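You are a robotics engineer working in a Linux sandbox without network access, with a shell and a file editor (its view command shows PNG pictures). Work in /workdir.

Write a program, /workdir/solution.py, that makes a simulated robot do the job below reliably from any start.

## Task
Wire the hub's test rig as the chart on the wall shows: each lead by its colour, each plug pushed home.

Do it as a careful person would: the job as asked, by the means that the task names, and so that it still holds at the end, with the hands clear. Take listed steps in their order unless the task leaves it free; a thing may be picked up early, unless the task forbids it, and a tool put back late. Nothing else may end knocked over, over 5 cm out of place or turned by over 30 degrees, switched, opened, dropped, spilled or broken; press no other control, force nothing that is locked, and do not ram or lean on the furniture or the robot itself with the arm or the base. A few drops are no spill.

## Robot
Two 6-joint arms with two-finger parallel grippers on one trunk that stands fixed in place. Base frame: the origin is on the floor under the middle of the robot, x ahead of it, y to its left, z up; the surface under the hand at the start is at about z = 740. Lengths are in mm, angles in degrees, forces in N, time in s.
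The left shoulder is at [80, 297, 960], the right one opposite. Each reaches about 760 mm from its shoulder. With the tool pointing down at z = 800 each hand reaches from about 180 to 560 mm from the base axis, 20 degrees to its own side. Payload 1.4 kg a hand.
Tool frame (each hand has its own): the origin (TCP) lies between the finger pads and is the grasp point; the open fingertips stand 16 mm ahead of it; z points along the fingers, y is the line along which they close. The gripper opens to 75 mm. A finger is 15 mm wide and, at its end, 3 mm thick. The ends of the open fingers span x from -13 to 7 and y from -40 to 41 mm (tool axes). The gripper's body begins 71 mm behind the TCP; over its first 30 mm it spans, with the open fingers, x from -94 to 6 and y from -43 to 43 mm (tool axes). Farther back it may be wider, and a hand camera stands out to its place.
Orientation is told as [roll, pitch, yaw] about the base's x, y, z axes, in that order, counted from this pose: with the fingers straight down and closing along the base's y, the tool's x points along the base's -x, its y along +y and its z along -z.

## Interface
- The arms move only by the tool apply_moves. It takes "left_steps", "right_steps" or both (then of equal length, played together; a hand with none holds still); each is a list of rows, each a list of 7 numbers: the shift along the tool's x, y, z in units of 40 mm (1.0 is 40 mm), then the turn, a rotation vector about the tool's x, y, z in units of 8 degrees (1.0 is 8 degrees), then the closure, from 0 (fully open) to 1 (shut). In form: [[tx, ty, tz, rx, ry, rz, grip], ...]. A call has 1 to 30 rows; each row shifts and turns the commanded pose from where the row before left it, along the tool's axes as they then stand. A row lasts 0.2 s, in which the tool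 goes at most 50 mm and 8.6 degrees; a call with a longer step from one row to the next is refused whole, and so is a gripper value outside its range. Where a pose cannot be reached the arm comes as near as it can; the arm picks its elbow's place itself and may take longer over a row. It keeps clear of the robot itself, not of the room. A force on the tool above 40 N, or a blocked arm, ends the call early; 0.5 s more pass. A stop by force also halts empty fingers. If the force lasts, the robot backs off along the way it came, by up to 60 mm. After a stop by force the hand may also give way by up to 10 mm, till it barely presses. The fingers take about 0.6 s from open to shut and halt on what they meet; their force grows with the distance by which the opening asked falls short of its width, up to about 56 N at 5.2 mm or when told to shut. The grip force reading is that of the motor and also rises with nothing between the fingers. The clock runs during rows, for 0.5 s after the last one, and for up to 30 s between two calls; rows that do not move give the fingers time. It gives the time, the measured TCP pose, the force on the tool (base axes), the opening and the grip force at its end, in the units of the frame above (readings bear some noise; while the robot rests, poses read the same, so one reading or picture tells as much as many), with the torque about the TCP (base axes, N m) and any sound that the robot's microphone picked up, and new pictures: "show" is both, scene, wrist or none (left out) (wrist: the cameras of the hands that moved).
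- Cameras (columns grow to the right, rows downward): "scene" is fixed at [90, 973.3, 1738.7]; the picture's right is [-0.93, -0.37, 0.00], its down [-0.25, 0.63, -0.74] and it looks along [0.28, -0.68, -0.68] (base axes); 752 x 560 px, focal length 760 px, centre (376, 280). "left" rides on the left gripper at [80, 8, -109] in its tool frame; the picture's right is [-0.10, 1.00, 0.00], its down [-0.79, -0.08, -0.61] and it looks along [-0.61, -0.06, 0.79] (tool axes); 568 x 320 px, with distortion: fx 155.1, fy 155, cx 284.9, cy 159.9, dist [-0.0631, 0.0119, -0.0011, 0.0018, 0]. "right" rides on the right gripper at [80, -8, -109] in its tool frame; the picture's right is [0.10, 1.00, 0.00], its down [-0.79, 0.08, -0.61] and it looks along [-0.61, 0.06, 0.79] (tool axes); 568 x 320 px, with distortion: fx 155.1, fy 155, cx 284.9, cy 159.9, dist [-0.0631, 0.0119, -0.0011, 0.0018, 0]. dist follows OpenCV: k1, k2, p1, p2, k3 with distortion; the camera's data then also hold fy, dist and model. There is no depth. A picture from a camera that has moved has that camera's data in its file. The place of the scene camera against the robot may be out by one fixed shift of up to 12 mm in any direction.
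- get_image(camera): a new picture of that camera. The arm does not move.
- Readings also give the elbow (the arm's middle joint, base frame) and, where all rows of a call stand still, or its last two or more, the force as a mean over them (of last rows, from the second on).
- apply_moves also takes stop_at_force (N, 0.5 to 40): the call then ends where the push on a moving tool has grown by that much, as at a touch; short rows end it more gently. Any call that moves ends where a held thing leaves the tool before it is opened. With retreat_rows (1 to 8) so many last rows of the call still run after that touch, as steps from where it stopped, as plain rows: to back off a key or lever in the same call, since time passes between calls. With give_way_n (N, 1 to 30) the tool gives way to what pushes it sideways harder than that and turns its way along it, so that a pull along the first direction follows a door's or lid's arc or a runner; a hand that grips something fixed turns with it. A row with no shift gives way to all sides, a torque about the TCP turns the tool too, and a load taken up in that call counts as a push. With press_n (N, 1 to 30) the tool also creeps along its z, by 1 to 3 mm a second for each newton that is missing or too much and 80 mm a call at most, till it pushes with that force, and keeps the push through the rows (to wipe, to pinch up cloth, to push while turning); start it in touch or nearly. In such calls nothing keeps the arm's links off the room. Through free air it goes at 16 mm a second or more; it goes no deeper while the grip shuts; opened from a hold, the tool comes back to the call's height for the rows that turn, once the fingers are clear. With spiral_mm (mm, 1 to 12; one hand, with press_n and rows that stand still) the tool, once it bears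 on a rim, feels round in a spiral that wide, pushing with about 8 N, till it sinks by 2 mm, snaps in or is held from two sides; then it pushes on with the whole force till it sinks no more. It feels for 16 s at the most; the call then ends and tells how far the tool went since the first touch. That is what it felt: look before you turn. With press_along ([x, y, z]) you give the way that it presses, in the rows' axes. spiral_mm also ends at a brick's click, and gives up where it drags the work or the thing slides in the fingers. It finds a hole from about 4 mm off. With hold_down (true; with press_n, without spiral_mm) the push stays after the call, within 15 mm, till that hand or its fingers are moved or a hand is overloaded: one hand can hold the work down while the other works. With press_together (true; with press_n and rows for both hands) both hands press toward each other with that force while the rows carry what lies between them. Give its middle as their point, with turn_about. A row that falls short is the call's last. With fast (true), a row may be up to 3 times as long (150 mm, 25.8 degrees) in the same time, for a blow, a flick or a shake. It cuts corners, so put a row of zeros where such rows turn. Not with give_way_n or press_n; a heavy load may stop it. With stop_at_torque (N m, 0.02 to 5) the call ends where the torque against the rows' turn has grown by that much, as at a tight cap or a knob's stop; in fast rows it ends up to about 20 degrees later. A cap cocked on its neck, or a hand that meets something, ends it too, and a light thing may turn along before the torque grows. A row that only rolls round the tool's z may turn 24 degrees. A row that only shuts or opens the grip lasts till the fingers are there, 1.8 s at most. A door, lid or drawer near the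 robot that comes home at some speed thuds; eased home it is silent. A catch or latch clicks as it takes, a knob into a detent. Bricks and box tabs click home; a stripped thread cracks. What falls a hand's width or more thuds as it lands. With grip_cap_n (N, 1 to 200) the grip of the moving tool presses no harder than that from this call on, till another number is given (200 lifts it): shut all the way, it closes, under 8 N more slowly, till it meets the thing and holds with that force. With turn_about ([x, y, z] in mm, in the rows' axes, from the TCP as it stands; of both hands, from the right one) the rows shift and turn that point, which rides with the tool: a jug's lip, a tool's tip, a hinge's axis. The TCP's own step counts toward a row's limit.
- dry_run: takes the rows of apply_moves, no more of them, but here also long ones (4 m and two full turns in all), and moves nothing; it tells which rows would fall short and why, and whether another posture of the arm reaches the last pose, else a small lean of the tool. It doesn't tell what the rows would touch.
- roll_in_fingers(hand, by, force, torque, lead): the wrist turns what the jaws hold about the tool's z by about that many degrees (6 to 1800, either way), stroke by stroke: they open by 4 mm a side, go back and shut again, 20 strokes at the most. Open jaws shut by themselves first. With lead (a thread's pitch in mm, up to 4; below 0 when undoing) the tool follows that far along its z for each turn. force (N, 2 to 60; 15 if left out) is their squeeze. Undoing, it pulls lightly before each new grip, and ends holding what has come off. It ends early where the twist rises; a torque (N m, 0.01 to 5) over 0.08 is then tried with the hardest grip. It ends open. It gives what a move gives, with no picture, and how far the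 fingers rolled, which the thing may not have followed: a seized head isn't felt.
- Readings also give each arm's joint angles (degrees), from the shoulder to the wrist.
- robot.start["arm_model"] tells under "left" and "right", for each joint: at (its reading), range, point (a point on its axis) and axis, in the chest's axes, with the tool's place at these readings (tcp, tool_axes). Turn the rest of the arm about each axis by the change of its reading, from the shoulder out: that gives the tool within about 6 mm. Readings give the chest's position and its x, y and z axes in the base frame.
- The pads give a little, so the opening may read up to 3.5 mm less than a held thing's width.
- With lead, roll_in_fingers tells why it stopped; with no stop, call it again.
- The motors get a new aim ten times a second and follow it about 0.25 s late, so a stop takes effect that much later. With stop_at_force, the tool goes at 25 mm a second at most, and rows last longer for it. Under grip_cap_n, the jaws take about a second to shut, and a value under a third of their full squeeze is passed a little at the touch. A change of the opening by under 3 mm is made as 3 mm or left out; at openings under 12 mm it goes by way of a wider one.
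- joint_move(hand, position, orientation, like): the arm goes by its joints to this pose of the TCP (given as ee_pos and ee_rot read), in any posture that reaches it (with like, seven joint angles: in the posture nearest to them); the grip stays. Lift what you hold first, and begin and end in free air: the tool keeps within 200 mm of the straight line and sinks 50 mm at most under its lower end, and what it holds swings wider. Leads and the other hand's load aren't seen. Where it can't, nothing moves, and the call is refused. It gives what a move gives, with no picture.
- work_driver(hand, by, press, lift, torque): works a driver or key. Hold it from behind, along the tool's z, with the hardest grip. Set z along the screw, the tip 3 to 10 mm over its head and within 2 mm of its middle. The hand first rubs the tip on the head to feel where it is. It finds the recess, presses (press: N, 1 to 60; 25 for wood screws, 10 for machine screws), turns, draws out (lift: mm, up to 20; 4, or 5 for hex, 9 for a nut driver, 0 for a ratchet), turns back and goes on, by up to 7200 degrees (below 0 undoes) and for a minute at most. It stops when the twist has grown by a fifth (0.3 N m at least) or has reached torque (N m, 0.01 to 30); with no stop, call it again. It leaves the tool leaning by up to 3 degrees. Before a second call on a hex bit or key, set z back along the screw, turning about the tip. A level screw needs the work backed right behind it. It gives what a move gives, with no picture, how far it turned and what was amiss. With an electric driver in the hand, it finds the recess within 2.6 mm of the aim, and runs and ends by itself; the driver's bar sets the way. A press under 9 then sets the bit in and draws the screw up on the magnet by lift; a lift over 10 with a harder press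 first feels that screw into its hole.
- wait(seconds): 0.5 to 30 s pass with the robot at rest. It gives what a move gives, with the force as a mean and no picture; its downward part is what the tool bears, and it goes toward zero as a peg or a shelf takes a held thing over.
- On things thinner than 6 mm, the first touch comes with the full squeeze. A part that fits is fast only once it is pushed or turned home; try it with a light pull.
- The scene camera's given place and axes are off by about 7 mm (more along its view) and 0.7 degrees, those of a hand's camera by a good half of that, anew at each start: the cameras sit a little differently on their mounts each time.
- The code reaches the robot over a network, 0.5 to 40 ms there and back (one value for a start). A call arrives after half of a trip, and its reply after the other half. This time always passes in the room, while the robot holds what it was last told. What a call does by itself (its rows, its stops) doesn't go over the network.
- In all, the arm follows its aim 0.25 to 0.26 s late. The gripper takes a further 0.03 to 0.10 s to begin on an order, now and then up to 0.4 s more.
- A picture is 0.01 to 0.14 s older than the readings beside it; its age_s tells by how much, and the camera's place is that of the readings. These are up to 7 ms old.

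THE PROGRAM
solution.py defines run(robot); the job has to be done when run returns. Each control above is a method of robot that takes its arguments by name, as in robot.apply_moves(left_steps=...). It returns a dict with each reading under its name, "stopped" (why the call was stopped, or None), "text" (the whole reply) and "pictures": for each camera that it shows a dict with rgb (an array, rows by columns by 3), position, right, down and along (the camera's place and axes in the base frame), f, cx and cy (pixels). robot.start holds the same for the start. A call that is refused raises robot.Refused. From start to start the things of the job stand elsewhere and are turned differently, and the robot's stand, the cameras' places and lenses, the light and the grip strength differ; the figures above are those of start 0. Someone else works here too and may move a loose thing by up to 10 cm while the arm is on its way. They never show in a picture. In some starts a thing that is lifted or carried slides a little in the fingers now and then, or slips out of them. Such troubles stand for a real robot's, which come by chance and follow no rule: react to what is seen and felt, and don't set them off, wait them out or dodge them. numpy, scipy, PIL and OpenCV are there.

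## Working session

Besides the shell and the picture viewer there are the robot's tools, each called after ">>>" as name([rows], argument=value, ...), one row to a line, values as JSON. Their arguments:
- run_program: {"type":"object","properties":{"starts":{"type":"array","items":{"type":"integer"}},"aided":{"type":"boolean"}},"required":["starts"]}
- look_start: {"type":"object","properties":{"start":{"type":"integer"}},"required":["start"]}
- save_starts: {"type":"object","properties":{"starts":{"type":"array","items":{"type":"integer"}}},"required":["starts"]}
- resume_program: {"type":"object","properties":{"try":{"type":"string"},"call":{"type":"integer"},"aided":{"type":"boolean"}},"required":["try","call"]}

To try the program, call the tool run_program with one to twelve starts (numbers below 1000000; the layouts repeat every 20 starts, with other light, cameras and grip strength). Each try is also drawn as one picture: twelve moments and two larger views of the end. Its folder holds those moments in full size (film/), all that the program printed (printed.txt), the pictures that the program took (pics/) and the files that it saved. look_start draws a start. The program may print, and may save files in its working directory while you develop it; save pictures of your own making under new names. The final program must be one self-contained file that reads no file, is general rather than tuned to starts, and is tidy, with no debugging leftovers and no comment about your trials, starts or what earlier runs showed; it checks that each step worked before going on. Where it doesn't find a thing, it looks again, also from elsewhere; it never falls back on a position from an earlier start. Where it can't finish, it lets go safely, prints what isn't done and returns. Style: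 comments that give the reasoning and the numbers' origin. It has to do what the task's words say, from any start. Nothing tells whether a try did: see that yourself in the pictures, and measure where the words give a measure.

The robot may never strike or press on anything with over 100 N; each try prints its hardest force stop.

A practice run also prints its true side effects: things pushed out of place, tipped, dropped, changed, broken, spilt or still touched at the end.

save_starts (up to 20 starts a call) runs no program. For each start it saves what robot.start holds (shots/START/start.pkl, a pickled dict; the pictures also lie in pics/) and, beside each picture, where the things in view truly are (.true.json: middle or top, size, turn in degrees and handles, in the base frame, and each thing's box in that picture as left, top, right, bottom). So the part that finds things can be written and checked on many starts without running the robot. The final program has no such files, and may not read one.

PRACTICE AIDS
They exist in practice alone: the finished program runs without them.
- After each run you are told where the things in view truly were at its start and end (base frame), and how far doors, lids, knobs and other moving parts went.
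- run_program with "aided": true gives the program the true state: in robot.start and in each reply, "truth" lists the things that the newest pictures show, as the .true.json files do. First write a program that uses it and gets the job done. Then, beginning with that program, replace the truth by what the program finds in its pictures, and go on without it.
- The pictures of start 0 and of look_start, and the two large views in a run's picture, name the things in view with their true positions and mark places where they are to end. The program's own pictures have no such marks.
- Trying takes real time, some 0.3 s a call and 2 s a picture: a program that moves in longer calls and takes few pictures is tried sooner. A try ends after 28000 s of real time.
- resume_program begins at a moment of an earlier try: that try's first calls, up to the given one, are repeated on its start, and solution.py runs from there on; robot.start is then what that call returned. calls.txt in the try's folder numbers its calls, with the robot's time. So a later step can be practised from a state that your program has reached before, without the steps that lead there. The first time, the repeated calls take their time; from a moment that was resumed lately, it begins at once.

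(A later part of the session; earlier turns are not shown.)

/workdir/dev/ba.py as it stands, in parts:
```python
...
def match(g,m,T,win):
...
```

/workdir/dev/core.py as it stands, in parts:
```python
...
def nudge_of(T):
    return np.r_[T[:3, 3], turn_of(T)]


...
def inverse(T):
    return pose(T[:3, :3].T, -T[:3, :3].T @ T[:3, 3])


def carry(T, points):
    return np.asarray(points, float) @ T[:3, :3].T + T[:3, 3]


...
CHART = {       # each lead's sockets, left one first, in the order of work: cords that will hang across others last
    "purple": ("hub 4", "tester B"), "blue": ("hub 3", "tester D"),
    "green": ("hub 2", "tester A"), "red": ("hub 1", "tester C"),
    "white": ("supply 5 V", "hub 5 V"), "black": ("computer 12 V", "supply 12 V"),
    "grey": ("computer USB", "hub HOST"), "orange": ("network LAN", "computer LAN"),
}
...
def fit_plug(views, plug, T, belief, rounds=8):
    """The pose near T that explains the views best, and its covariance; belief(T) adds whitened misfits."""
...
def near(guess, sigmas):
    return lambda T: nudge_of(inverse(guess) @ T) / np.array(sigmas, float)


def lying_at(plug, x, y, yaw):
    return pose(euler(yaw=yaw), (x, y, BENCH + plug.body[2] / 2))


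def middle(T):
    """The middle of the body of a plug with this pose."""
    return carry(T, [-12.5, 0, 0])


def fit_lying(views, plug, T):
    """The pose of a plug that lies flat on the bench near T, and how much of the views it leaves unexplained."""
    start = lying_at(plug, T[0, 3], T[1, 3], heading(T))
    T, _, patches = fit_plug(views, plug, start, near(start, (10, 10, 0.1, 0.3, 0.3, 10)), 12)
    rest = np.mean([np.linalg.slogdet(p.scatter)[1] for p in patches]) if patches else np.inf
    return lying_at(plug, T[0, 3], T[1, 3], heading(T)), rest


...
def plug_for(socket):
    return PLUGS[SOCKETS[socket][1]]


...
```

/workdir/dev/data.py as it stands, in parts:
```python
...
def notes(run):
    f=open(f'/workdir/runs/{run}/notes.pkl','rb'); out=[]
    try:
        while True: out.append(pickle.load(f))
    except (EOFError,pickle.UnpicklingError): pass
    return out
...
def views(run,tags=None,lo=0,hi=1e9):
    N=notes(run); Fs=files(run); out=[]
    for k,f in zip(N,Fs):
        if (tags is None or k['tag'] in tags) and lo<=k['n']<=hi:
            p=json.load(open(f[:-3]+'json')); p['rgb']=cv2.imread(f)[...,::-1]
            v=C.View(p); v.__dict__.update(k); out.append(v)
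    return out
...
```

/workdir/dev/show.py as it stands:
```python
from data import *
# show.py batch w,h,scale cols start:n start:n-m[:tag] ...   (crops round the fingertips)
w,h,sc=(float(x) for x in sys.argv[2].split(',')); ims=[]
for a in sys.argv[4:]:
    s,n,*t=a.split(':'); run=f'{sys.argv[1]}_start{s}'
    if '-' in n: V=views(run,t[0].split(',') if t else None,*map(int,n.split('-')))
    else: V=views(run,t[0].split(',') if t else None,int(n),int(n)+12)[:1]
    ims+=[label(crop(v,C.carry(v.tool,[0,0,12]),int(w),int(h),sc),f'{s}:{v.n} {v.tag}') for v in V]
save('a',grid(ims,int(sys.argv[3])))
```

View /workdir/dev/a.png

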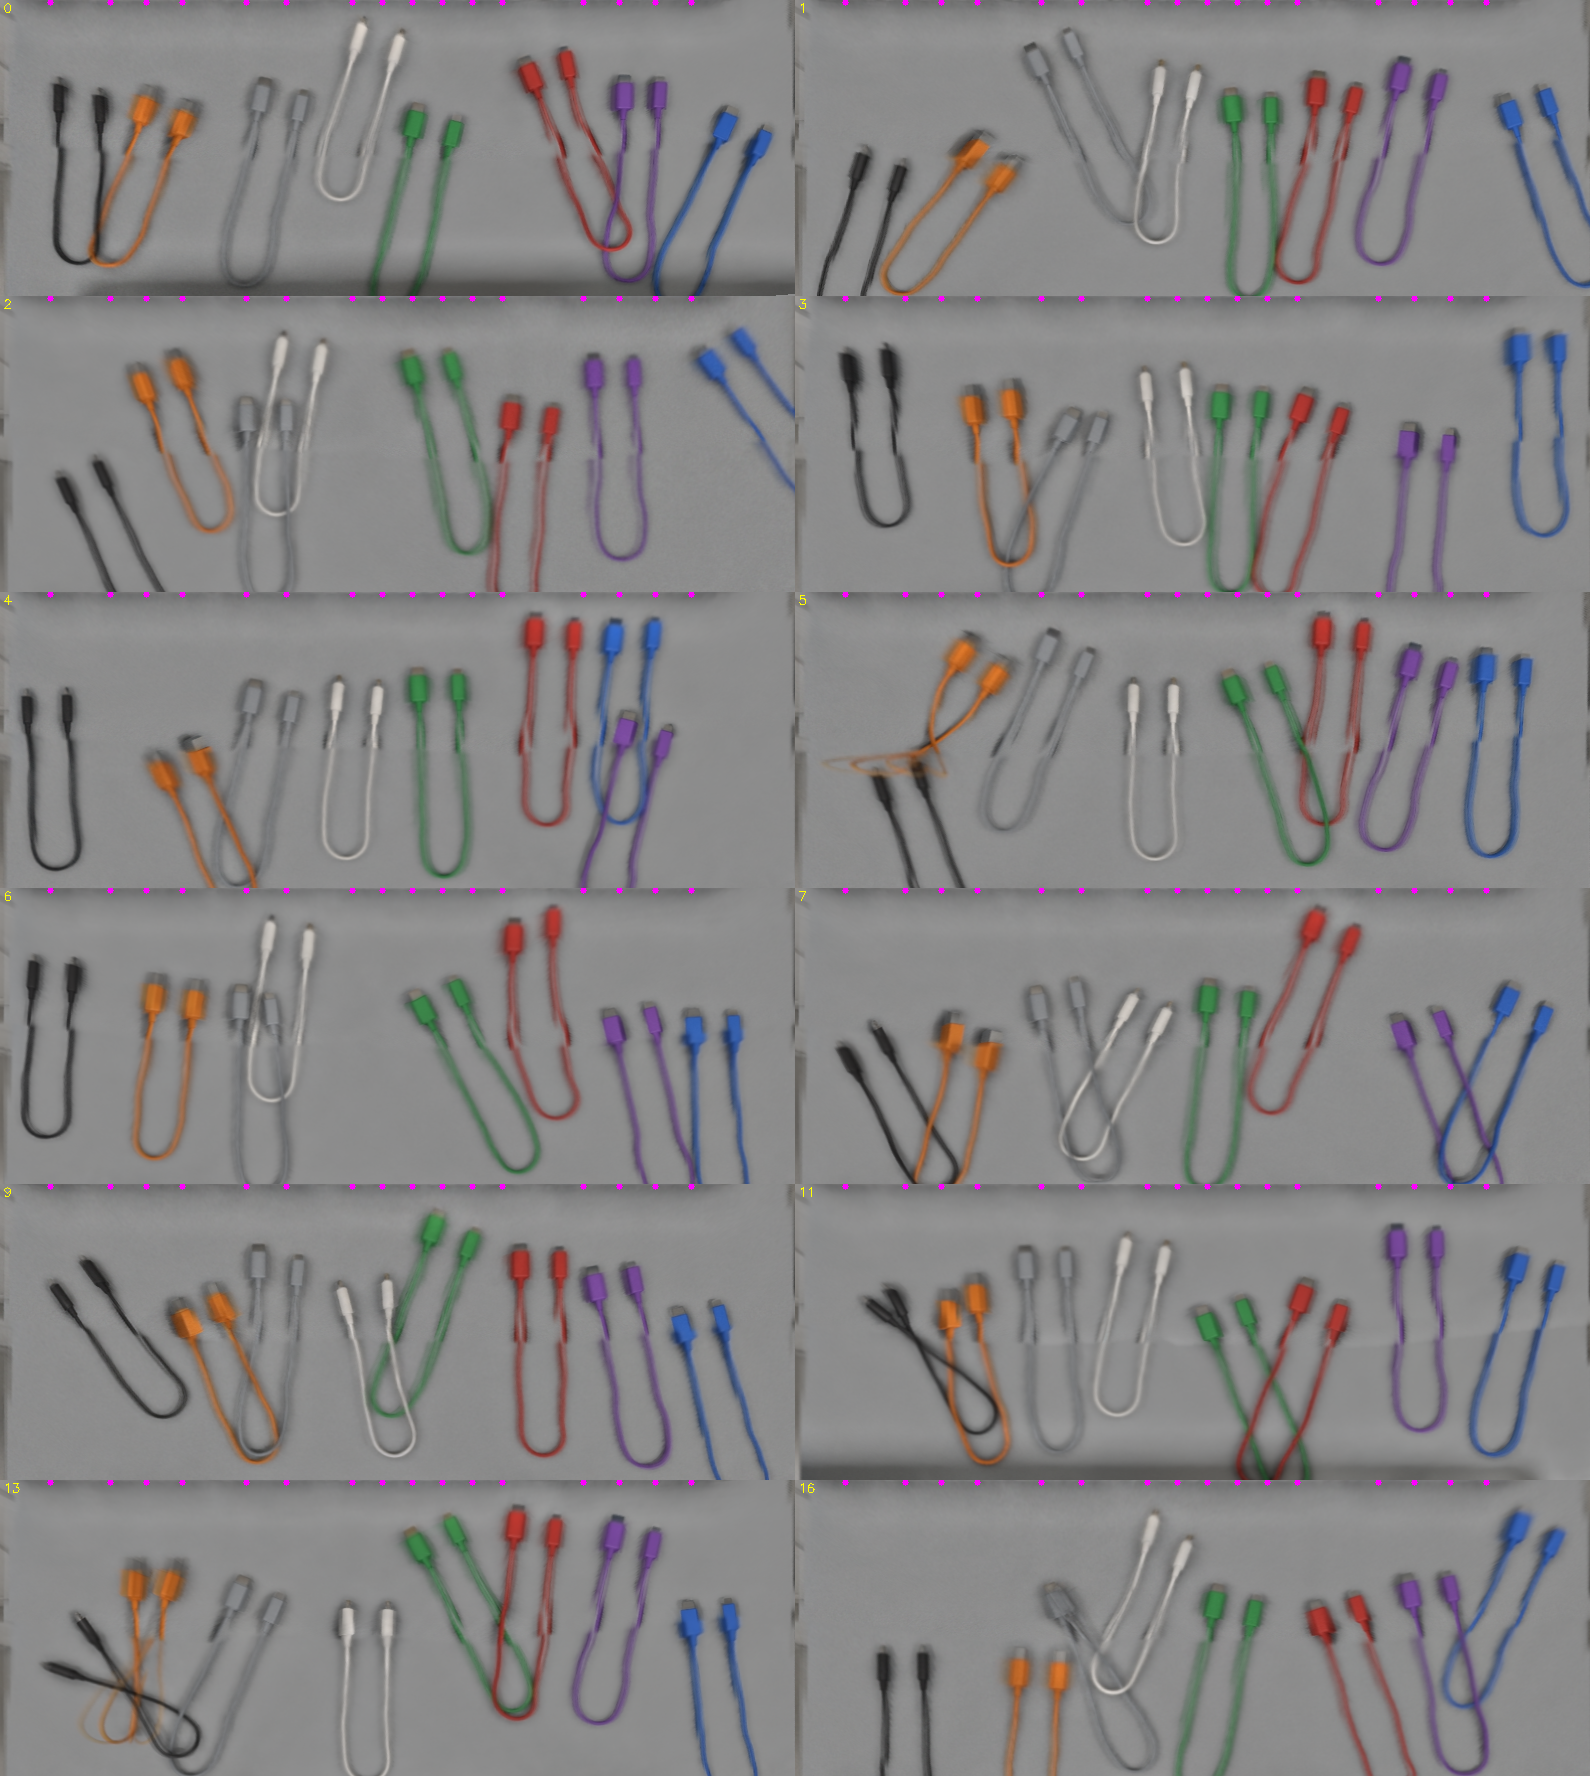

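View /workdir/runs/018_start16/film.png

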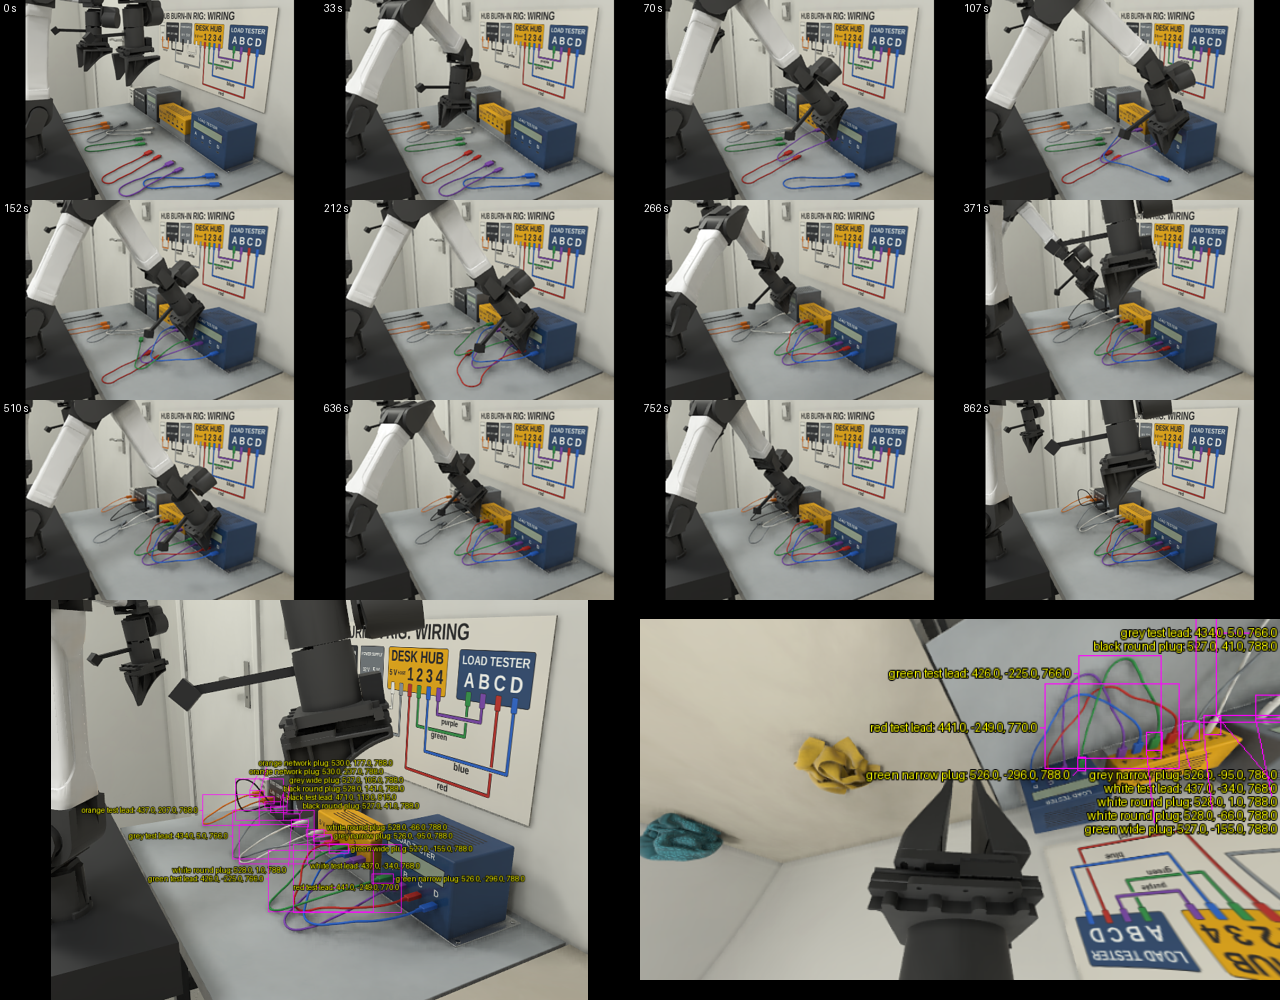

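```bash
cd /workdir/dev; python story.py 018 11 | cut -c1-200; grep -n "computer_12_V" ../runs/018_start11/out.txt | head; awk '/TRY computer_12_V/{c++} c==1||c==2' ../runs/018_start11/out.txt | grep -v miss | cut -c1-170 | head -50
```

```text
== 11
38 hub4 (-52,-551,2) R g14.7 tpP! DONE@60
64 tB (-51,-595,-31) R g11.0 tpP! DONE@83
87 hub3 (-75,-675,-14) R g14.7 tpP! DONE@107
110 tD (-98,-694,-72) R g11.0 tpP! DONE@134
134 tA (-120,-395,22) R g11.0 tpP! DONE@161
163 hub2 (-153,-379,74) R g14.7 tpP! DONE@199
192 tC (-48,-431,44) R g11.0 t FAIL(g11.0) aside
215 hub1 (-68,-563,7) R g12.5
229 hub1 (-44,-453,38) R c1.8 g7.5 aside-55
252 tC (-71,-573,-12) R g6.1 aside55
269 hub1 (-121,-410,103) R[-13/10r] c1.1 g7.5 aside-55
292 tC (-81,-375,100) R[-13/10r] c1.2 HIGH
312 tC (-96,-384,102) R[-45/25r] c1.6 g0.0
322 supply5V (-60,-281,-12) L g8.3 tpP! DONE@374
345 hub5V (-66,-330,-41) L g8.2 tpP! DONE@397
382 supply12V (-110,-46,25) L g8.3 tpP! DONE@433
413 pc12V (-152,-75,112) L[-13/25r] c1.0 g8.6 aside
426 pc12V (-66,-94,86) L[-13/25] c1.1 g8.6 aside
439 pc12V (-78,-84,74) L g8.5 tp t tp tp tp tpP <497  the arm was blocked; >P FAIL(g8.5) aside
506 pc12V (-52,-78,50) L g8.5 t tp tpP <542  the force on the tool>P FAIL(g8.5) aside
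551 pc12V (-90,-50,63) L g8.5 tp tp tp tp tp tp tp FAIL(g8.5) aside
626 pc12V (-86,-51,58) L g8.5 t tp tpP <662  the force on the tool>P FAIL(g8.5) aside
671 hubHOST (-71,-219,5) R g11.0 t t tpP! DONE@734
711 pcUSB (-76,-172,34) L HIGH
721 pcUSB (-71,-175,38) L c1.8 HIGH
731 pcUSB (-65,-176,43) L[-45/25] c1.6 g0.0
751 pcUSB (-40,-531,154) NOGRASP
755 networkLAN (-100,-101,65) L[-45/25] c1.3 g1.8
775 pcLAN (-100,-100,67) L[-45/25] c1.3 g1.6 CAP | 798 GONE supply 5 V
262:445 TRY computer_12_V round 0.07
304:512 TRY computer_12_V round 0.00
334:557 TRY computer_12_V round 0.14
381:632 TRY computer_12_V round 0.14
445 TRY computer_12_V round 0.07
449 short 0.03 -1.01
449 slid [ 0.29 -0.05  1.48 -0.    3.42  0.07] 1.00
455 touch [ 0.32 -0.56  1.25] rot [-0.01  1.64  0.08] F [-2.   0.1  4.8] 8.50 
457 probe [ 0.63 -0.42  1.6 ] rot [-0.13  1.73  0.08] F [-7.4 -0.1  5. ] 8.50 
464 touch [-0.74  0.18 -1.81] rot [-0.92  0.6  -0.07] F [-1.7 -0.3  0.5] 8.50 
469 touch [-0.67  0.35 -0.57] rot [-0.62  1.93 -0.05] F [-7.1  1.   2.6] 8.50 
471 probe [-0.65 -0.05 -0.95] rot [-0.88  2.09 -0.13] F [-3.4  0.1 -0.7] 8.50 
476 touch [-0.46  0.28 -0.05] rot [-0.81  2.78 -0.09] F [-1.1 -1.3  0.4] 8.50 
478 probe [-0.5   0.22 -0.07] rot [-0.89  2.77 -0.04] F [-5.1  1.4  2.7] 8.50 
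483 touch [-0.56 -0.77 -0.39] rot [-1.39  2.91 -0.28] F [-2.9  0.2  3.1] 8.50 
485 probe [-0.62 -1.   -0.65] rot [-1.58  2.94 -0.1 ] F [ 0.8 -1.2  0.7] 8.50 
492 touch [-0.06  0.71  0.69] rot [-1.09  3.51  0.26] F [-4.   1.   2.6] 8.50 
494 probe [0.69 0.62 1.38] rot [-1.26  3.63  0.16] F [-5.  1.  4.] 8.50 
496 push [2.31 0.12 3.29] rot [-1.42  3.99  0.15] F [-6.   1.4  2.4] 8.50 
497 halt left (stopped in row 12 (left hand): the arm was blocked; the commanded pose is now the measured one)
499 push [-10.68   3.32  -2.14] rot [-1.32  7.41 -0.04] F [-0.7 -0.1  0.3] 8.50 
499 FAILED computer 12 V 8.50
499 ASIDE [-65. -96.   0.] 0
506 spots black ((0.74 round [-49. -77.  44.]) (0.09 round [-104. -187. -108.]))
506 SIGHT computer 12 V (([-51.71 -78.25  49.72] 6.29)) truth ((round (430.00 201.00 749.00) 230.00 72) (round (478.00 91.00 787.00) 180.00 92))
506 GRASP left (-13.20 40.00 False) 0.00 0.00
510 down [-0.2  -0.05  0.11] [-0.75  0.29  0.01] [-1.8  0.6  4.7]
512 shut True 8.50
512 TRY computer_12_V round 0.00
516 short 1.14 -0.44
516 slid [ 0.25  0.2   1.05 -0.   -4.64  0.23] 1.70
521 touch [-3.22  1.27 -2.86] rot [-0.38 -1.3   0.18] F [-2.3  0.5  1.7] 8.50 
525 short 0.05 -0.41
529 touch [-2.78  1.1   0.  ] rot [0.55 0.95 0.17] F [-5.2  0.7  3. ] 8.50 
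531 probe [-2.93  1.   -0.18] rot [0.56 1.05 0.08] F [-4.4 -0.4  2.8] 8.50 
537 touch [-2.17 -0.41  0.9 ] rot [ 0.35  1.46 -0.13] F [-2.4  0.3  0.3] 8.50 
539 probe [-0.45  0.17  2.45] rot [ 0.52  1.02 -0.03] F [-1.9  0.5  3.6] 8.50 
541 push [-0.49  0.19  2.53] rot [ 0.54  1.58 -0.07] F [-3.1  0.   3. ] 8.50 
542 halt left (stopped in row 11 (left hand): the force on the tool passed its limit at 40 N (the readings are from after the stop); the commanded pose is now the measure
544 push [-7.91  1.87 -0.39] rot [ 0.37  3.41 -0.39] F [-3.1  1.2  0.3] 8.50 
544 FAILED computer 12 V 8.50
544 ASIDE [-85. -72.   0.] 0
551 spots black ((0.89 round [-88. -49.  61.]))
551 SIGHT computer 12 V (([-89.71 -50.27  63.34] 6.15)) truth ((round (394.00 226.00 749.00) 245.00 72) (round (478.00 91.00 787.00) 180.00 92))
551 GRASP left (-13.20 40.00 False) 0.00 0.00
555 down [-0.34  0.14  0.31] [-1.44  1.51  0.13] [-2.8  2.1  6.4]
557 shut True 8.50
```

```bash
cd /workdir/dev; python show.py 018 84,56,3.4 5 11:439-500 11:506-544:shut,standoff,touch,push; grep -h "black round plug" -r ../runs/018_start11/printed.txt | head -3; python - <<'E'
from data import *
N=notes('018_start11')
for k in N:
    if 440<=k['n']<=545 and k['truth']:
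        t=[t for t in k['truth'] if 'black' in t['name'] and 'plug' in t['name']]
        print(k['n'],k['tag'],[(x['centre'],x['yaw'],x.get('tilt')) for x in t])
print(t[0])
E
```

```text
441 above [([408.0, 191.0, 748.0], 163.0, 75), ([478.0, 91.0, 787.0], 90.0, 93)]
443 down [([408.0, 192.0, 749.0], 164.0, 72), ([478.0, 91.0, 787.0], 90.0, 93)]
445 shut [([410.0, 191.0, 749.0], 170.0, 73), ([478.0, 91.0, 787.0], 90.0, 93)]
447 far [([453.0, 190.0, 810.0], 97.0, 73), ([478.0, 91.0, 787.0], 90.0, 93)]
449 standoff [([459.0, 193.0, 785.0], 98.0, 71), ([478.0, 91.0, 787.0], 90.0, 93)]
455 touch [([470.0, 190.0, 792.0], 97.0, 73), ([478.0, 91.0, 787.0], 90.0, 93)]
457 probe [([471.0, 191.0, 793.0], 97.0, 73), ([478.0, 91.0, 787.0], 90.0, 93)]
459 back [([466.0, 192.0, 790.0], 98.0, 71), ([478.0, 91.0, 787.0], 90.0, 93)]
464 touch [([469.0, 191.0, 789.0], 97.0, 74), ([478.0, 91.0, 787.0], 90.0, 93)]
466 back [([464.0, 193.0, 786.0], 97.0, 72), ([478.0, 91.0, 787.0], 90.0, 93)]
469 touch [([469.0, 191.0, 791.0], 97.0, 72), ([478.0, 91.0, 787.0], 90.0, 93)]
471 probe [([469.0, 191.0, 790.0], 97.0, 72), ([478.0, 91.0, 787.0], 90.0, 93)]
473 back [([464.0, 193.0, 787.0], 98.0, 71), ([478.0, 91.0, 787.0], 90.0, 93)]
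476 touch [([469.0, 191.0, 791.0], 98.0, 72), ([478.0, 91.0, 787.0], 90.0, 92)]
478 probe [([469.0, 191.0, 791.0], 98.0, 72), ([478.0, 91.0, 787.0], 90.0, 92)]
480 back [([465.0, 193.0, 789.0], 98.0, 70), ([478.0, 91.0, 787.0], 90.0, 92)]
483 touch [([469.0, 190.0, 791.0], 97.0, 71), ([478.0, 91.0, 787.0], 90.0, 92)]
485 probe [([469.0, 190.0, 791.0], 98.0, 71), ([478.0, 91.0, 787.0], 90.0, 92)]
487 back [([464.0, 192.0, 788.0], 98.0, 70), ([478.0, 91.0, 787.0], 90.0, 92)]
492 touch [([470.0, 192.0, 792.0], 98.0, 71), ([478.0, 91.0, 787.0], 90.0, 92)]
494 probe [([471.0, 192.0, 793.0], 98.0, 71), ([478.0, 91.0, 787.0], 90.0, 92)]
496 push [([472.0, 191.0, 795.0], 99.0, 70), ([478.0, 91.0, 787.0], 90.0, 92)]
499 push [([459.0, 194.0, 791.0], 100.0, 66), ([478.0, 91.0, 787.0], 90.0, 92)]
501 lay [([411.0, 192.0, 759.0], 97.0, 73), ([478.0, 91.0, 787.0], 90.0, 92)]
504 hover [([430.0, 201.0, 749.0], 140.0, 72), ([478.0, 91.0, 787.0], 90.0, 92)]
506 hover [([430.0, 201.0, 749.0], 140.0, 72), ([478.0, 91.0, 787.0], 90.0, 92)]
508 above [([430.0, 201.0, 749.0], 140.0, 72), ([478.0, 91.0, 787.0], 90.0, 92)]
510 down [([430.0, 201.0, 749.0], 141.0, 72), ([478.0, 91.0, 787.0], 90.0, 92)]
512 shut [([432.0, 200.0, 749.0], 148.0, 74), ([478.0, 91.0, 787.0], 90.0, 92)]
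514 far [([452.0, 191.0, 810.0], 99.0, 74), ([478.0, 91.0, 787.0], 90.0, 92)]
516 standoff [([461.0, 194.0, 787.0], 100.0, 72), ([478.0, 91.0, 787.0], 90.0, 92)]
521 touch [([469.0, 192.0, 787.0], 98.0, 76), ([478.0, 91.0, 787.0], 90.0, 92)]
523 back [([462.0, 195.0, 783.0], 99.0, 74), ([478.0, 91.0, 787.0], 90.0, 92)]
525 standoff [([460.0, 193.0, 785.0], 100.0, 71), ([478.0, 91.0, 787.0], 90.0, 92)]
529 touch [([469.0, 192.0, 791.0], 99.0, 73), ([478.0, 91.0, 787.0], 90.0, 92)]
531 probe [([469.0, 192.0, 791.0], 99.0, 73), ([478.0, 91.0, 787.0], 90.0, 92)]
533 back [([464.0, 193.0, 788.0], 100.0, 72), ([478.0, 91.0, 787.0], 90.0, 92)]
537 touch [([470.0, 190.0, 792.0], 99.0, 73), ([478.0, 91.0, 787.0], 90.0, 92)]
539 probe [([472.0, 191.0, 794.0], 98.0, 75), ([478.0, 91.0, 787.0], 90.0, 92)]
541 push [([472.0, 191.0, 794.0], 99.0, 74), ([478.0, 91.0, 787.0], 90.0, 92)]
544 push [([464.0, 193.0, 791.0], 99.0, 72), ([478.0, 91.0, 787.0], 90.0, 92)]
{'name': 'black round plug', 'centre': [464.0, 193.0, 791.0], 'size': [10.0, 10.0, 46.0], 'yaw': 99.0, 'tilt': 72, 'foot_top_z': [778.0, 805.0]}
```

View /workdir/dev/a.png

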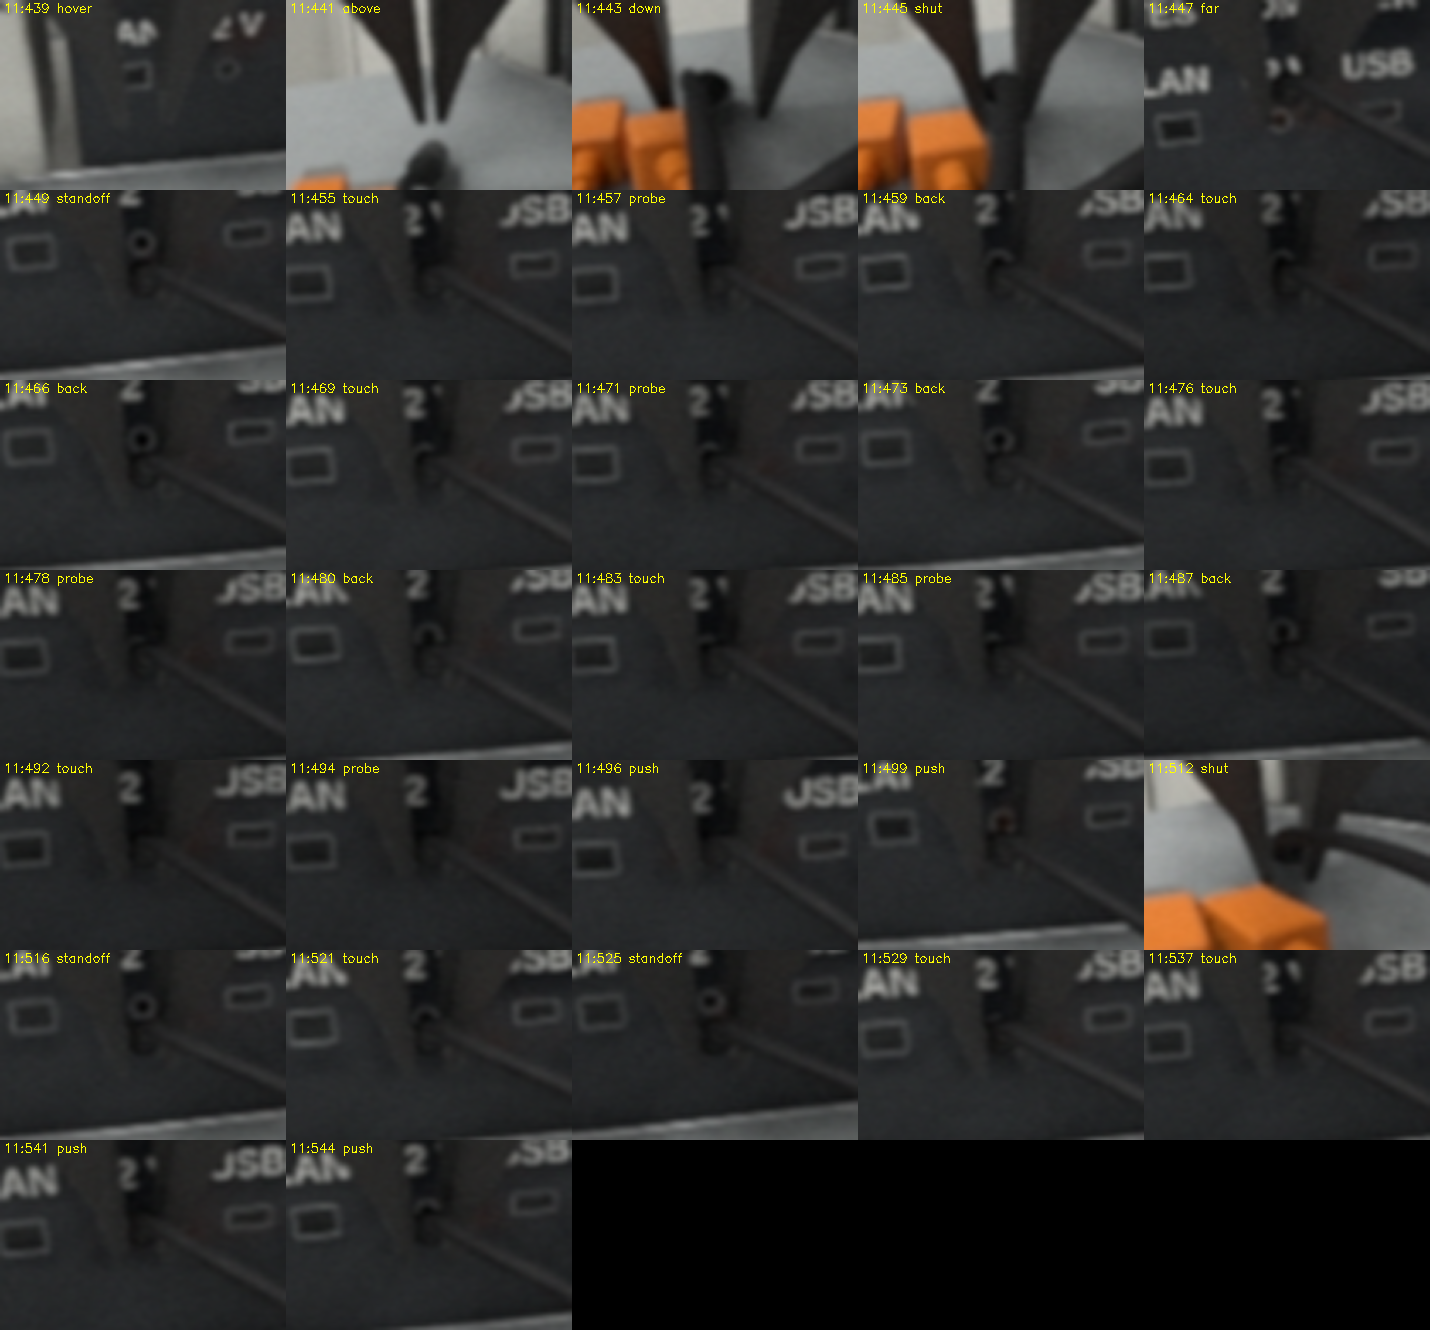

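```bash
cd /workdir/dev; cat > pitch.py <<'E'
from data import *
import re,time
KC={n:c for c,ss in C.CHART.items() for n in ss}
for s in sys.argv[2:]:
    run=f'{sys.argv[1]}_start{s}'; V=views(run,['hover'])
    for l in open(f'/workdir/runs/{run}/out.txt'):
        m=re.match(r'(\d+) SIGHT (.*?) \(\(\[(.*?)\]',l)
        if not m: continue
        n=int(m[1]); col=KC[m[2]]; x,y,h=map(float,m[3].split()); vs=[v for v in V if n-3<=v.n<=n]
        if len(vs)<2: continue
        plug=C.plug_for(m[2]); T0=C.lying_at(plug,x,y,h)
        tr=[t for t in vs[-1].truth or [] if col in t['name'] and 'plug' in t['name']]
        if not tr: continue
        P=C.carry(vs[-1].rig,C.middle(T0)); t=min(tr,key=lambda t:np.linalg.norm(np.array(t['centre'])[:2]-P[:2]))
        if np.linalg.norm(np.array(t['centre'])[:2]-P[:2])>20: continue
        _,r0=C.fit_lying(vs,plug,T0); t0=time.time()
        T,d,ps=C.fit_plug(vs,plug,T0,C.near(T0,(10,10,4,0.3 if plug.round else 15,15,10)),15)
        r=np.mean([np.linalg.slogdet(p.scatter)[1] for p in ps])
        e=C.nudge_of(C.inverse(T0)@T)
        print(s,n,col,t['size'],'z',t['centre'][2],'tilt',t.get('tilt'),t.get('foot_top_z'),'| dz %.1f roll %.0f pitch %.1f gain %.2f'%(C.middle(T)[2]-C.middle(T0)[2],e[3],e[4],r0-r),'%.1fs'%(time.time()-t0))
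E
python pitch.py 018 0 1 2 3 4 5 6 7 9 11 13 16 > /tmp/p.txt; wc -l /tmp/p.txt; awk '{print $1,$2,$3,$8,$10,$11,$12,$15,$17,$19,$21}' /tmp/p.txt | tr -d '[],' | column -c 200 | head -70
```

```text
159 /tmp/p.txtbash: column: command not found
```

```bash
cd /workdir/dev; awk '{print $1":"$2,$3,$8,"t"$10,$11,$12,"|",$15,$17,$19,$21}' /tmp/p.txt | tr -d '[],' | sed 's/\.0 / /g' | paste - - - | head -60; head -2 /tmp/p.txt
```

```text
0:179 green 743 t90 740 747 | -0.5 9 -1.4 0.11	0:212 green 744 t90 740 748 | -0.7 -1 -3 -0.09	0:384 white 745 t90 740 750 | -0.1 0 -1.6 0.40
0:425 white 745 t90 739 751 | 0 0 -5.3 0.18	0:454 black 745 t90 740 750 | -0.8 -0 -2.1 0.21	0:477 black 745 t90 739 751 | -0.8 -0 -3.7 0.22
0:589 orange 749 t77 738 760 | -6.6 -27 11.4 0.83	0:604 orange 752 t94 742 762 | 5.1 18 -6.6 1.30	0:614 orange 752 t98 742 763 | 2.3 3 9.7 0.47
0:624 orange 749 t91 740 757 | 1.4 25 6.8 1.04	0:681 orange 746 t90 740 752 | -0.7 9 0.8 -0.17	1:131 green 743 t90 740 747 | -0.8 5 -1.9 0.14
1:159 green 744 t90 740 748 | 0 1 -3.8 -0.10	1:222 white 745 t90 739 751 | 0.4 0 -0.6 0.06	1:246 white 745 t90 739 751 | 0.2 0 -4.1 -0.02
1:275 black 745 t90 740 750 | 0 -0 -2.5 0.06	1:302 black 746 t88 739 752 | -0.1 0 1.4 0.33	1:350 grey 743 t90 740 747 | 1.6 6 -0.1 0.19
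1:380 grey 744 t90 740 748 | -0.8 7 -3 0.11	1:491 grey 743 t90 740 747 | -1.5 -4 -2.8 0.34	1:501 grey 743 t90 740 747 | -0.5 -4 -1.6 0.52
1:518 orange 746 t90 740 752 | -1.1 5 1.5 0.06	1:563 orange 746 t90 740 752 | -1 3 -2.8 -0.02	1:573 orange 746 t90 740 752 | -4.3 6 12.6 0.08
1:583 orange 746 t90 740 752 | -2.5 6 -1 0.19	1:593 orange 746 t90 740 752 | -2.9 5 -0.1 0.24	1:619 orange 746 t90 740 752 | -1.2 5 -0.8 0.11
2:143 green 743 t90 740 747 | 1.5 17 -9.6 0.01	2:275 green 744 t90 740 748 | 1.8 8 -8.7 0.01	2:313 green 744 t90 740 748 | 8.2 7 -5.1 -0.41
2:383 green 744 t90 740 748 | 2.1 4 -4.4 -0.04	2:648 white 745 t90 740 750 | 6.5 0 3.4 0.35	2:663 white 745 t90 740 750 | 2.2 0 0.9 -0.16
2:678 white 745 t90 740 750 | -1.2 -0 -2.7 0.37	2:693 white 745 t90 740 750 | 2.1 0 -5.1 0.17	2:708 white 745 t90 740 750 | 0.3 -0 3.9 0.03
2:723 white 745 t90 740 750 | 2.7 0 -6.9 0.32	2:738 white 745 t90 740 750 | -2.1 0 -6.7 0.30	2:753 black 745 t90 740 750 | -1.9 -0 -2.3 0.36
2:783 black 745 t90 739 751 | -1.7 -0 4.8 0.38	2:796 black 746 t87 738 753 | -0.4 -0 -1.4 0.05	2:867 grey 744 t90 740 748 | -0.6 1 2 0.11
2:892 orange 746 t90 740 752 | -0.7 -2 -1.2 0.14	3:158 green 743 t90 740 747 | -0.9 5 -2.4 0.06	3:187 green 744 t90 740 748 | -0.6 -0 -2.9 -0.03
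3:338 white 745 t90 740 750 | 0.8 -0 -1.5 0.22	3:361 white 745 t90 739 751 | 0.2 0 -1.7 0.60	3:386 black 745 t90 740 750 | -1.8 0 -5.5 -0.04
3:407 black 745 t90 739 751 | -0.6 -0 -4.1 0.13	3:433 grey 744 t90 740 749 | -0.4 -7 -1.8 0.39	3:480 orange 746 t90 740 752 | -1.1 5 6 -0.15
3:560 orange 746 t88 739 753 | -0.2 7 2.9 0.06	3:625 black 749 t72 737 761 | -0.4 0 10 0.63	4:217 green 743 t90 740 747 | -0.6 4 -2.8 0.02
4:241 green 744 t90 740 748 | 0.3 3 -4.2 -0.27	4:385 white 745 t90 740 750 | 0.6 -0 -2.8 0.17	4:421 white 745 t90 739 751 | 0.4 0 -2.7 -0.25
4:446 black 745 t90 740 750 | -1 -0 -2.4 0.34	4:472 black 745 t90 739 751 | -0.2 -0 -4.6 0.12	4:494 grey 744 t90 740 748 | -0.3 -1 -0.3 0.05
4:530 grey 743 t90 740 747 | 2.5 52 -11.5 0.17	4:556 grey 743 t90 740 747 | 4.1 30 1.7 0.14	4:576 grey 743 t90 740 747 | 4.8 31 -16.4 0.15
4:606 grey 748 t72 738 758 | -0 3 6.2 0.17	4:656 orange 746 t90 740 752 | -1.8 2 -0.3 0.35	4:678 orange 746 t90 740 752 | -1.1 8 0.8 0.45
5:144 green 743 t90 740 747 | 0.2 3 -4 -0.14	5:176 green 744 t90 740 748 | -0.1 1 -2.7 -0.05	5:315 white 745 t90 740 750 | 0.3 -0 -1.9 0.14
5:337 white 745 t90 739 751 | 0.3 0 -2.8 0.22	5:362 black 745 t90 740 750 | -1 0 -11.4 -0.40	5:398 black 745 t90 739 752 | 0.2 -0 2.3 0.35
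5:453 grey 743 t90 740 747 | -0.3 17 -5.5 0.25	5:476 grey 744 t90 740 748 | -0.5 -2 -10.3 0.04	5:494 grey 744 t90 740 748 | 0.9 6 -9.7 0.03
5:504 grey 744 t90 740 748 | 1 8 -8.1 0.11	5:526 orange 746 t90 740 752 | 0.2 -6 -1.6 0.11	5:654 green 753 t111 736 769 | 4 -25 -12.6 0.75
6:137 green 743 t90 740 747 | 0 3 -4.2 -0.10	6:178 green 744 t90 740 748 | -0.2 -0 -3.5 -0.04	6:279 white 745 t90 740 750 | 0.5 -0 -4.1 0.24
6:311 white 745 t90 739 751 | 0.4 0 -5.4 0.18	6:334 black 745 t90 740 750 | -0.7 -0 -2.7 0.21	6:358 black 745 t90 739 751 | -0.2 -0 -2.4 0.07
6:406 grey 744 t90 740 748 | -0.3 -5 -0.5 0.17	6:432 grey 745 t85 739 750 | -2.3 -4 -0.1 0.03	6:468 grey 744 t90 740 747 | -1.1 -4 -3 0.22
6:493 orange 746 t90 740 752 | -0.7 4 0.6 0.01	6:503 orange 746 t90 740 752 | -1.1 0 -0.9 0.13	6:526 orange 746 t90 740 752 | -0.3 7 0.6 0.01
6:536 orange 746 t90 740 752 | -0.7 6 2 0.02	6:546 orange 746 t90 740 752 | -1.6 4 3.3 0.10	6:610 green 743 t90 740 747 | 0.2 -3 -4 0.54
6:620 green 743 t90 740 747 | -0.9 1 -1.5 -0.02	6:630 green 743 t90 740 747 | -0.4 -4 -1.7 0.10	7:132 green 743 t90 740 747 | -0.9 6 -2.4 -0.00
7:161 green 745 t89 740 749 | -0 1 -2.2 -0.01	7:185 green 744 t90 740 748 | 0.1 2 -4.2 -0.10	7:195 green 744 t90 740 748 | -0.2 2 -2.7 -0.04
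7:205 green 744 t90 740 748 | 0.2 0 -2.6 -0.01	7:331 white 745 t90 739 751 | -0.2 0 -0.8 0.07	7:355 white 745 t90 740 750 | -0.2 0 -2.3 0.14
7:378 black 745 t90 739 751 | -1.2 0 -2.6 0.09	7:411 black 745 t90 739 751 | -0.6 -0 5.5 0.06	7:424 black 745 t90 740 750 | -1 0 -1.8 0.06
7:467 grey 744 t89 740 749 | -0.6 30 1.5 0.58	7:510 grey 744 t90 740 748 | 3.3 -1 -3.6 -0.01	7:528 grey 745 t82 739 752 | 8 5 0 -0.05
9:134 green 743 t90 740 747 | -1.3 7 -1.5 0.08	9:249 green 744 t88 740 748 | 1 3 -1 0.59	9:285 green 744 t90 740 748 | -0.8 -1 -3.3 0.06
9:312 green 744 t90 740 748 | -0.8 2 -2.7 -0.03	9:546 white 745 t90 740 750 | 0.4 -0 -2 0.03	9:573 white 745 t90 739 751 | 0.1 0 -3.6 0.04
9:596 black 745 t90 740 750 | -1 0 -2.2 0.03	9:620 black 745 t90 739 751 | -0 0 -1.4 0.08	9:643 grey 743 t90 740 747 | -3.7 -3 -3.8 0.40
9:686 grey 744 t90 740 748 | 3.6 13 -3.8 0.01	9:757 orange 746 t90 740 752 | -3.5 3 4.1 0.26	9:788 orange 750 t85 739 761 | 3.5 7 -7.1 0.07
9:798 orange 750 t86 739 761 | -0.5 6 -9.8 0.06	11:163 green 744 t90 740 748 | 0 -2 -4.6 -0.06	11:345 white 745 t90 739 751 | 0.2 0 -2.7 0.03
11:382 black 746 t95 738 754 | -0.1 -0 -9.3 0.39	11:413 black 746 t85 737 755 | -0.5 -0 6.8 0.21	11:426 black 748 t75 736 761 | 2.1 -0 3.2 0.08
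11:439 black 748 t75 736 761 | 1.3 -0 -0.7 0.98	11:506 black 749 t72 735 763 | 1.5 -0 7.9 0.37	11:551 black 749 t72 735 762 | 3.7 0 18.2 0.55
11:626 black 749 t72 735 763 | 2.8 0 11.3 0.24	11:671 grey 743 t90 740 747 | 0.1 11 -3.6 0.06	11:711 grey 744 t90 740 748 | -1.6 -9 -2 0.22
11:721 grey 744 t90 740 748 | -2.1 5 -0.8 0.07	11:731 grey 744 t90 740 748 | 0.5 -0 9.3 0.03	11:755 orange 746 t90 740 752 | -0.6 -3 -2.2 0.37
13:131 green 743 t90 740 747 | -0.3 -1 -3.1 0.04	13:251 green 744 t90 740 748 | -0.9 -3 -0.5 0.19	13:441 white 745 t90 740 750 | 0.5 -0 -2.4 0.22
13:463 white 745 t90 739 751 | 0.1 -0 -2.6 0.05	13:485 black 745 t90 739 751 | -1.6 0 -2.4 0.14	13:516 black 745 t90 739 751 | -0.1 -0 -2.5 0.09
13:543 grey 743 t90 740 747 | 0.3 1 -2.1 0.27	13:639 grey 744 t90 740 748 | -1.5 1 0.5 0.09	13:650 grey 744 t90 740 748 | -1.5 4 -0.8 0.20
13:683 grey 747 t93 742 751 | 1.9 0 -4.6 0.29	13:725 grey 743 t90 740 747 | -3.5 -15 0.4 0.69	13:735 grey 743 t90 740 747 | -1.1 -0 -3.2 0.44
13:757 orange 746 t90 740 752 | -1.3 -2 0.3 0.31	13:780 orange 747 t82 738 757 | 2.3 8 4.4 0.25	13:790 orange 748 t81 738 757 | 1.8 2 8.5 1.03
13:800 orange 749 t80 738 760 | 3.3 12 9.5 1.64	16:127 green 743 t90 740 747 | -0.9 11 -3.4 -0.13	16:154 green 744 t90 740 748 | -0.2 -1 -3.8 -0.15
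16:244 white 745 t90 739 751 | 0.5 0 -3.8 0.36	16:276 white 745 t90 739 751 | 0.5 0 -5.7 0.30	16:299 black 745 t90 740 750 | -0.7 -0 -2.7 0.26
16:524 grey 744 t90 740 748 | -1.4 28 -13.7 0.26	16:658 grey 745 t86 740 750 | 1.1 2 -0.4 0.17	16:680 grey 745 t86 740 750 | 2.1 5 -0.7 0.17
0 179 green [12.0, 7.0, 42.0] z 743.0 tilt 90 [740.0, 747.0] | dz -0.5 roll 9 pitch -1.4 gain 0.11 0.2s
0 212 green [16.0, 8.0, 45.0] z 744.0 tilt 90 [740.0, 748.0] | dz -0.7 roll -1 pitch -3.0 gain -0.09 0.1s
```

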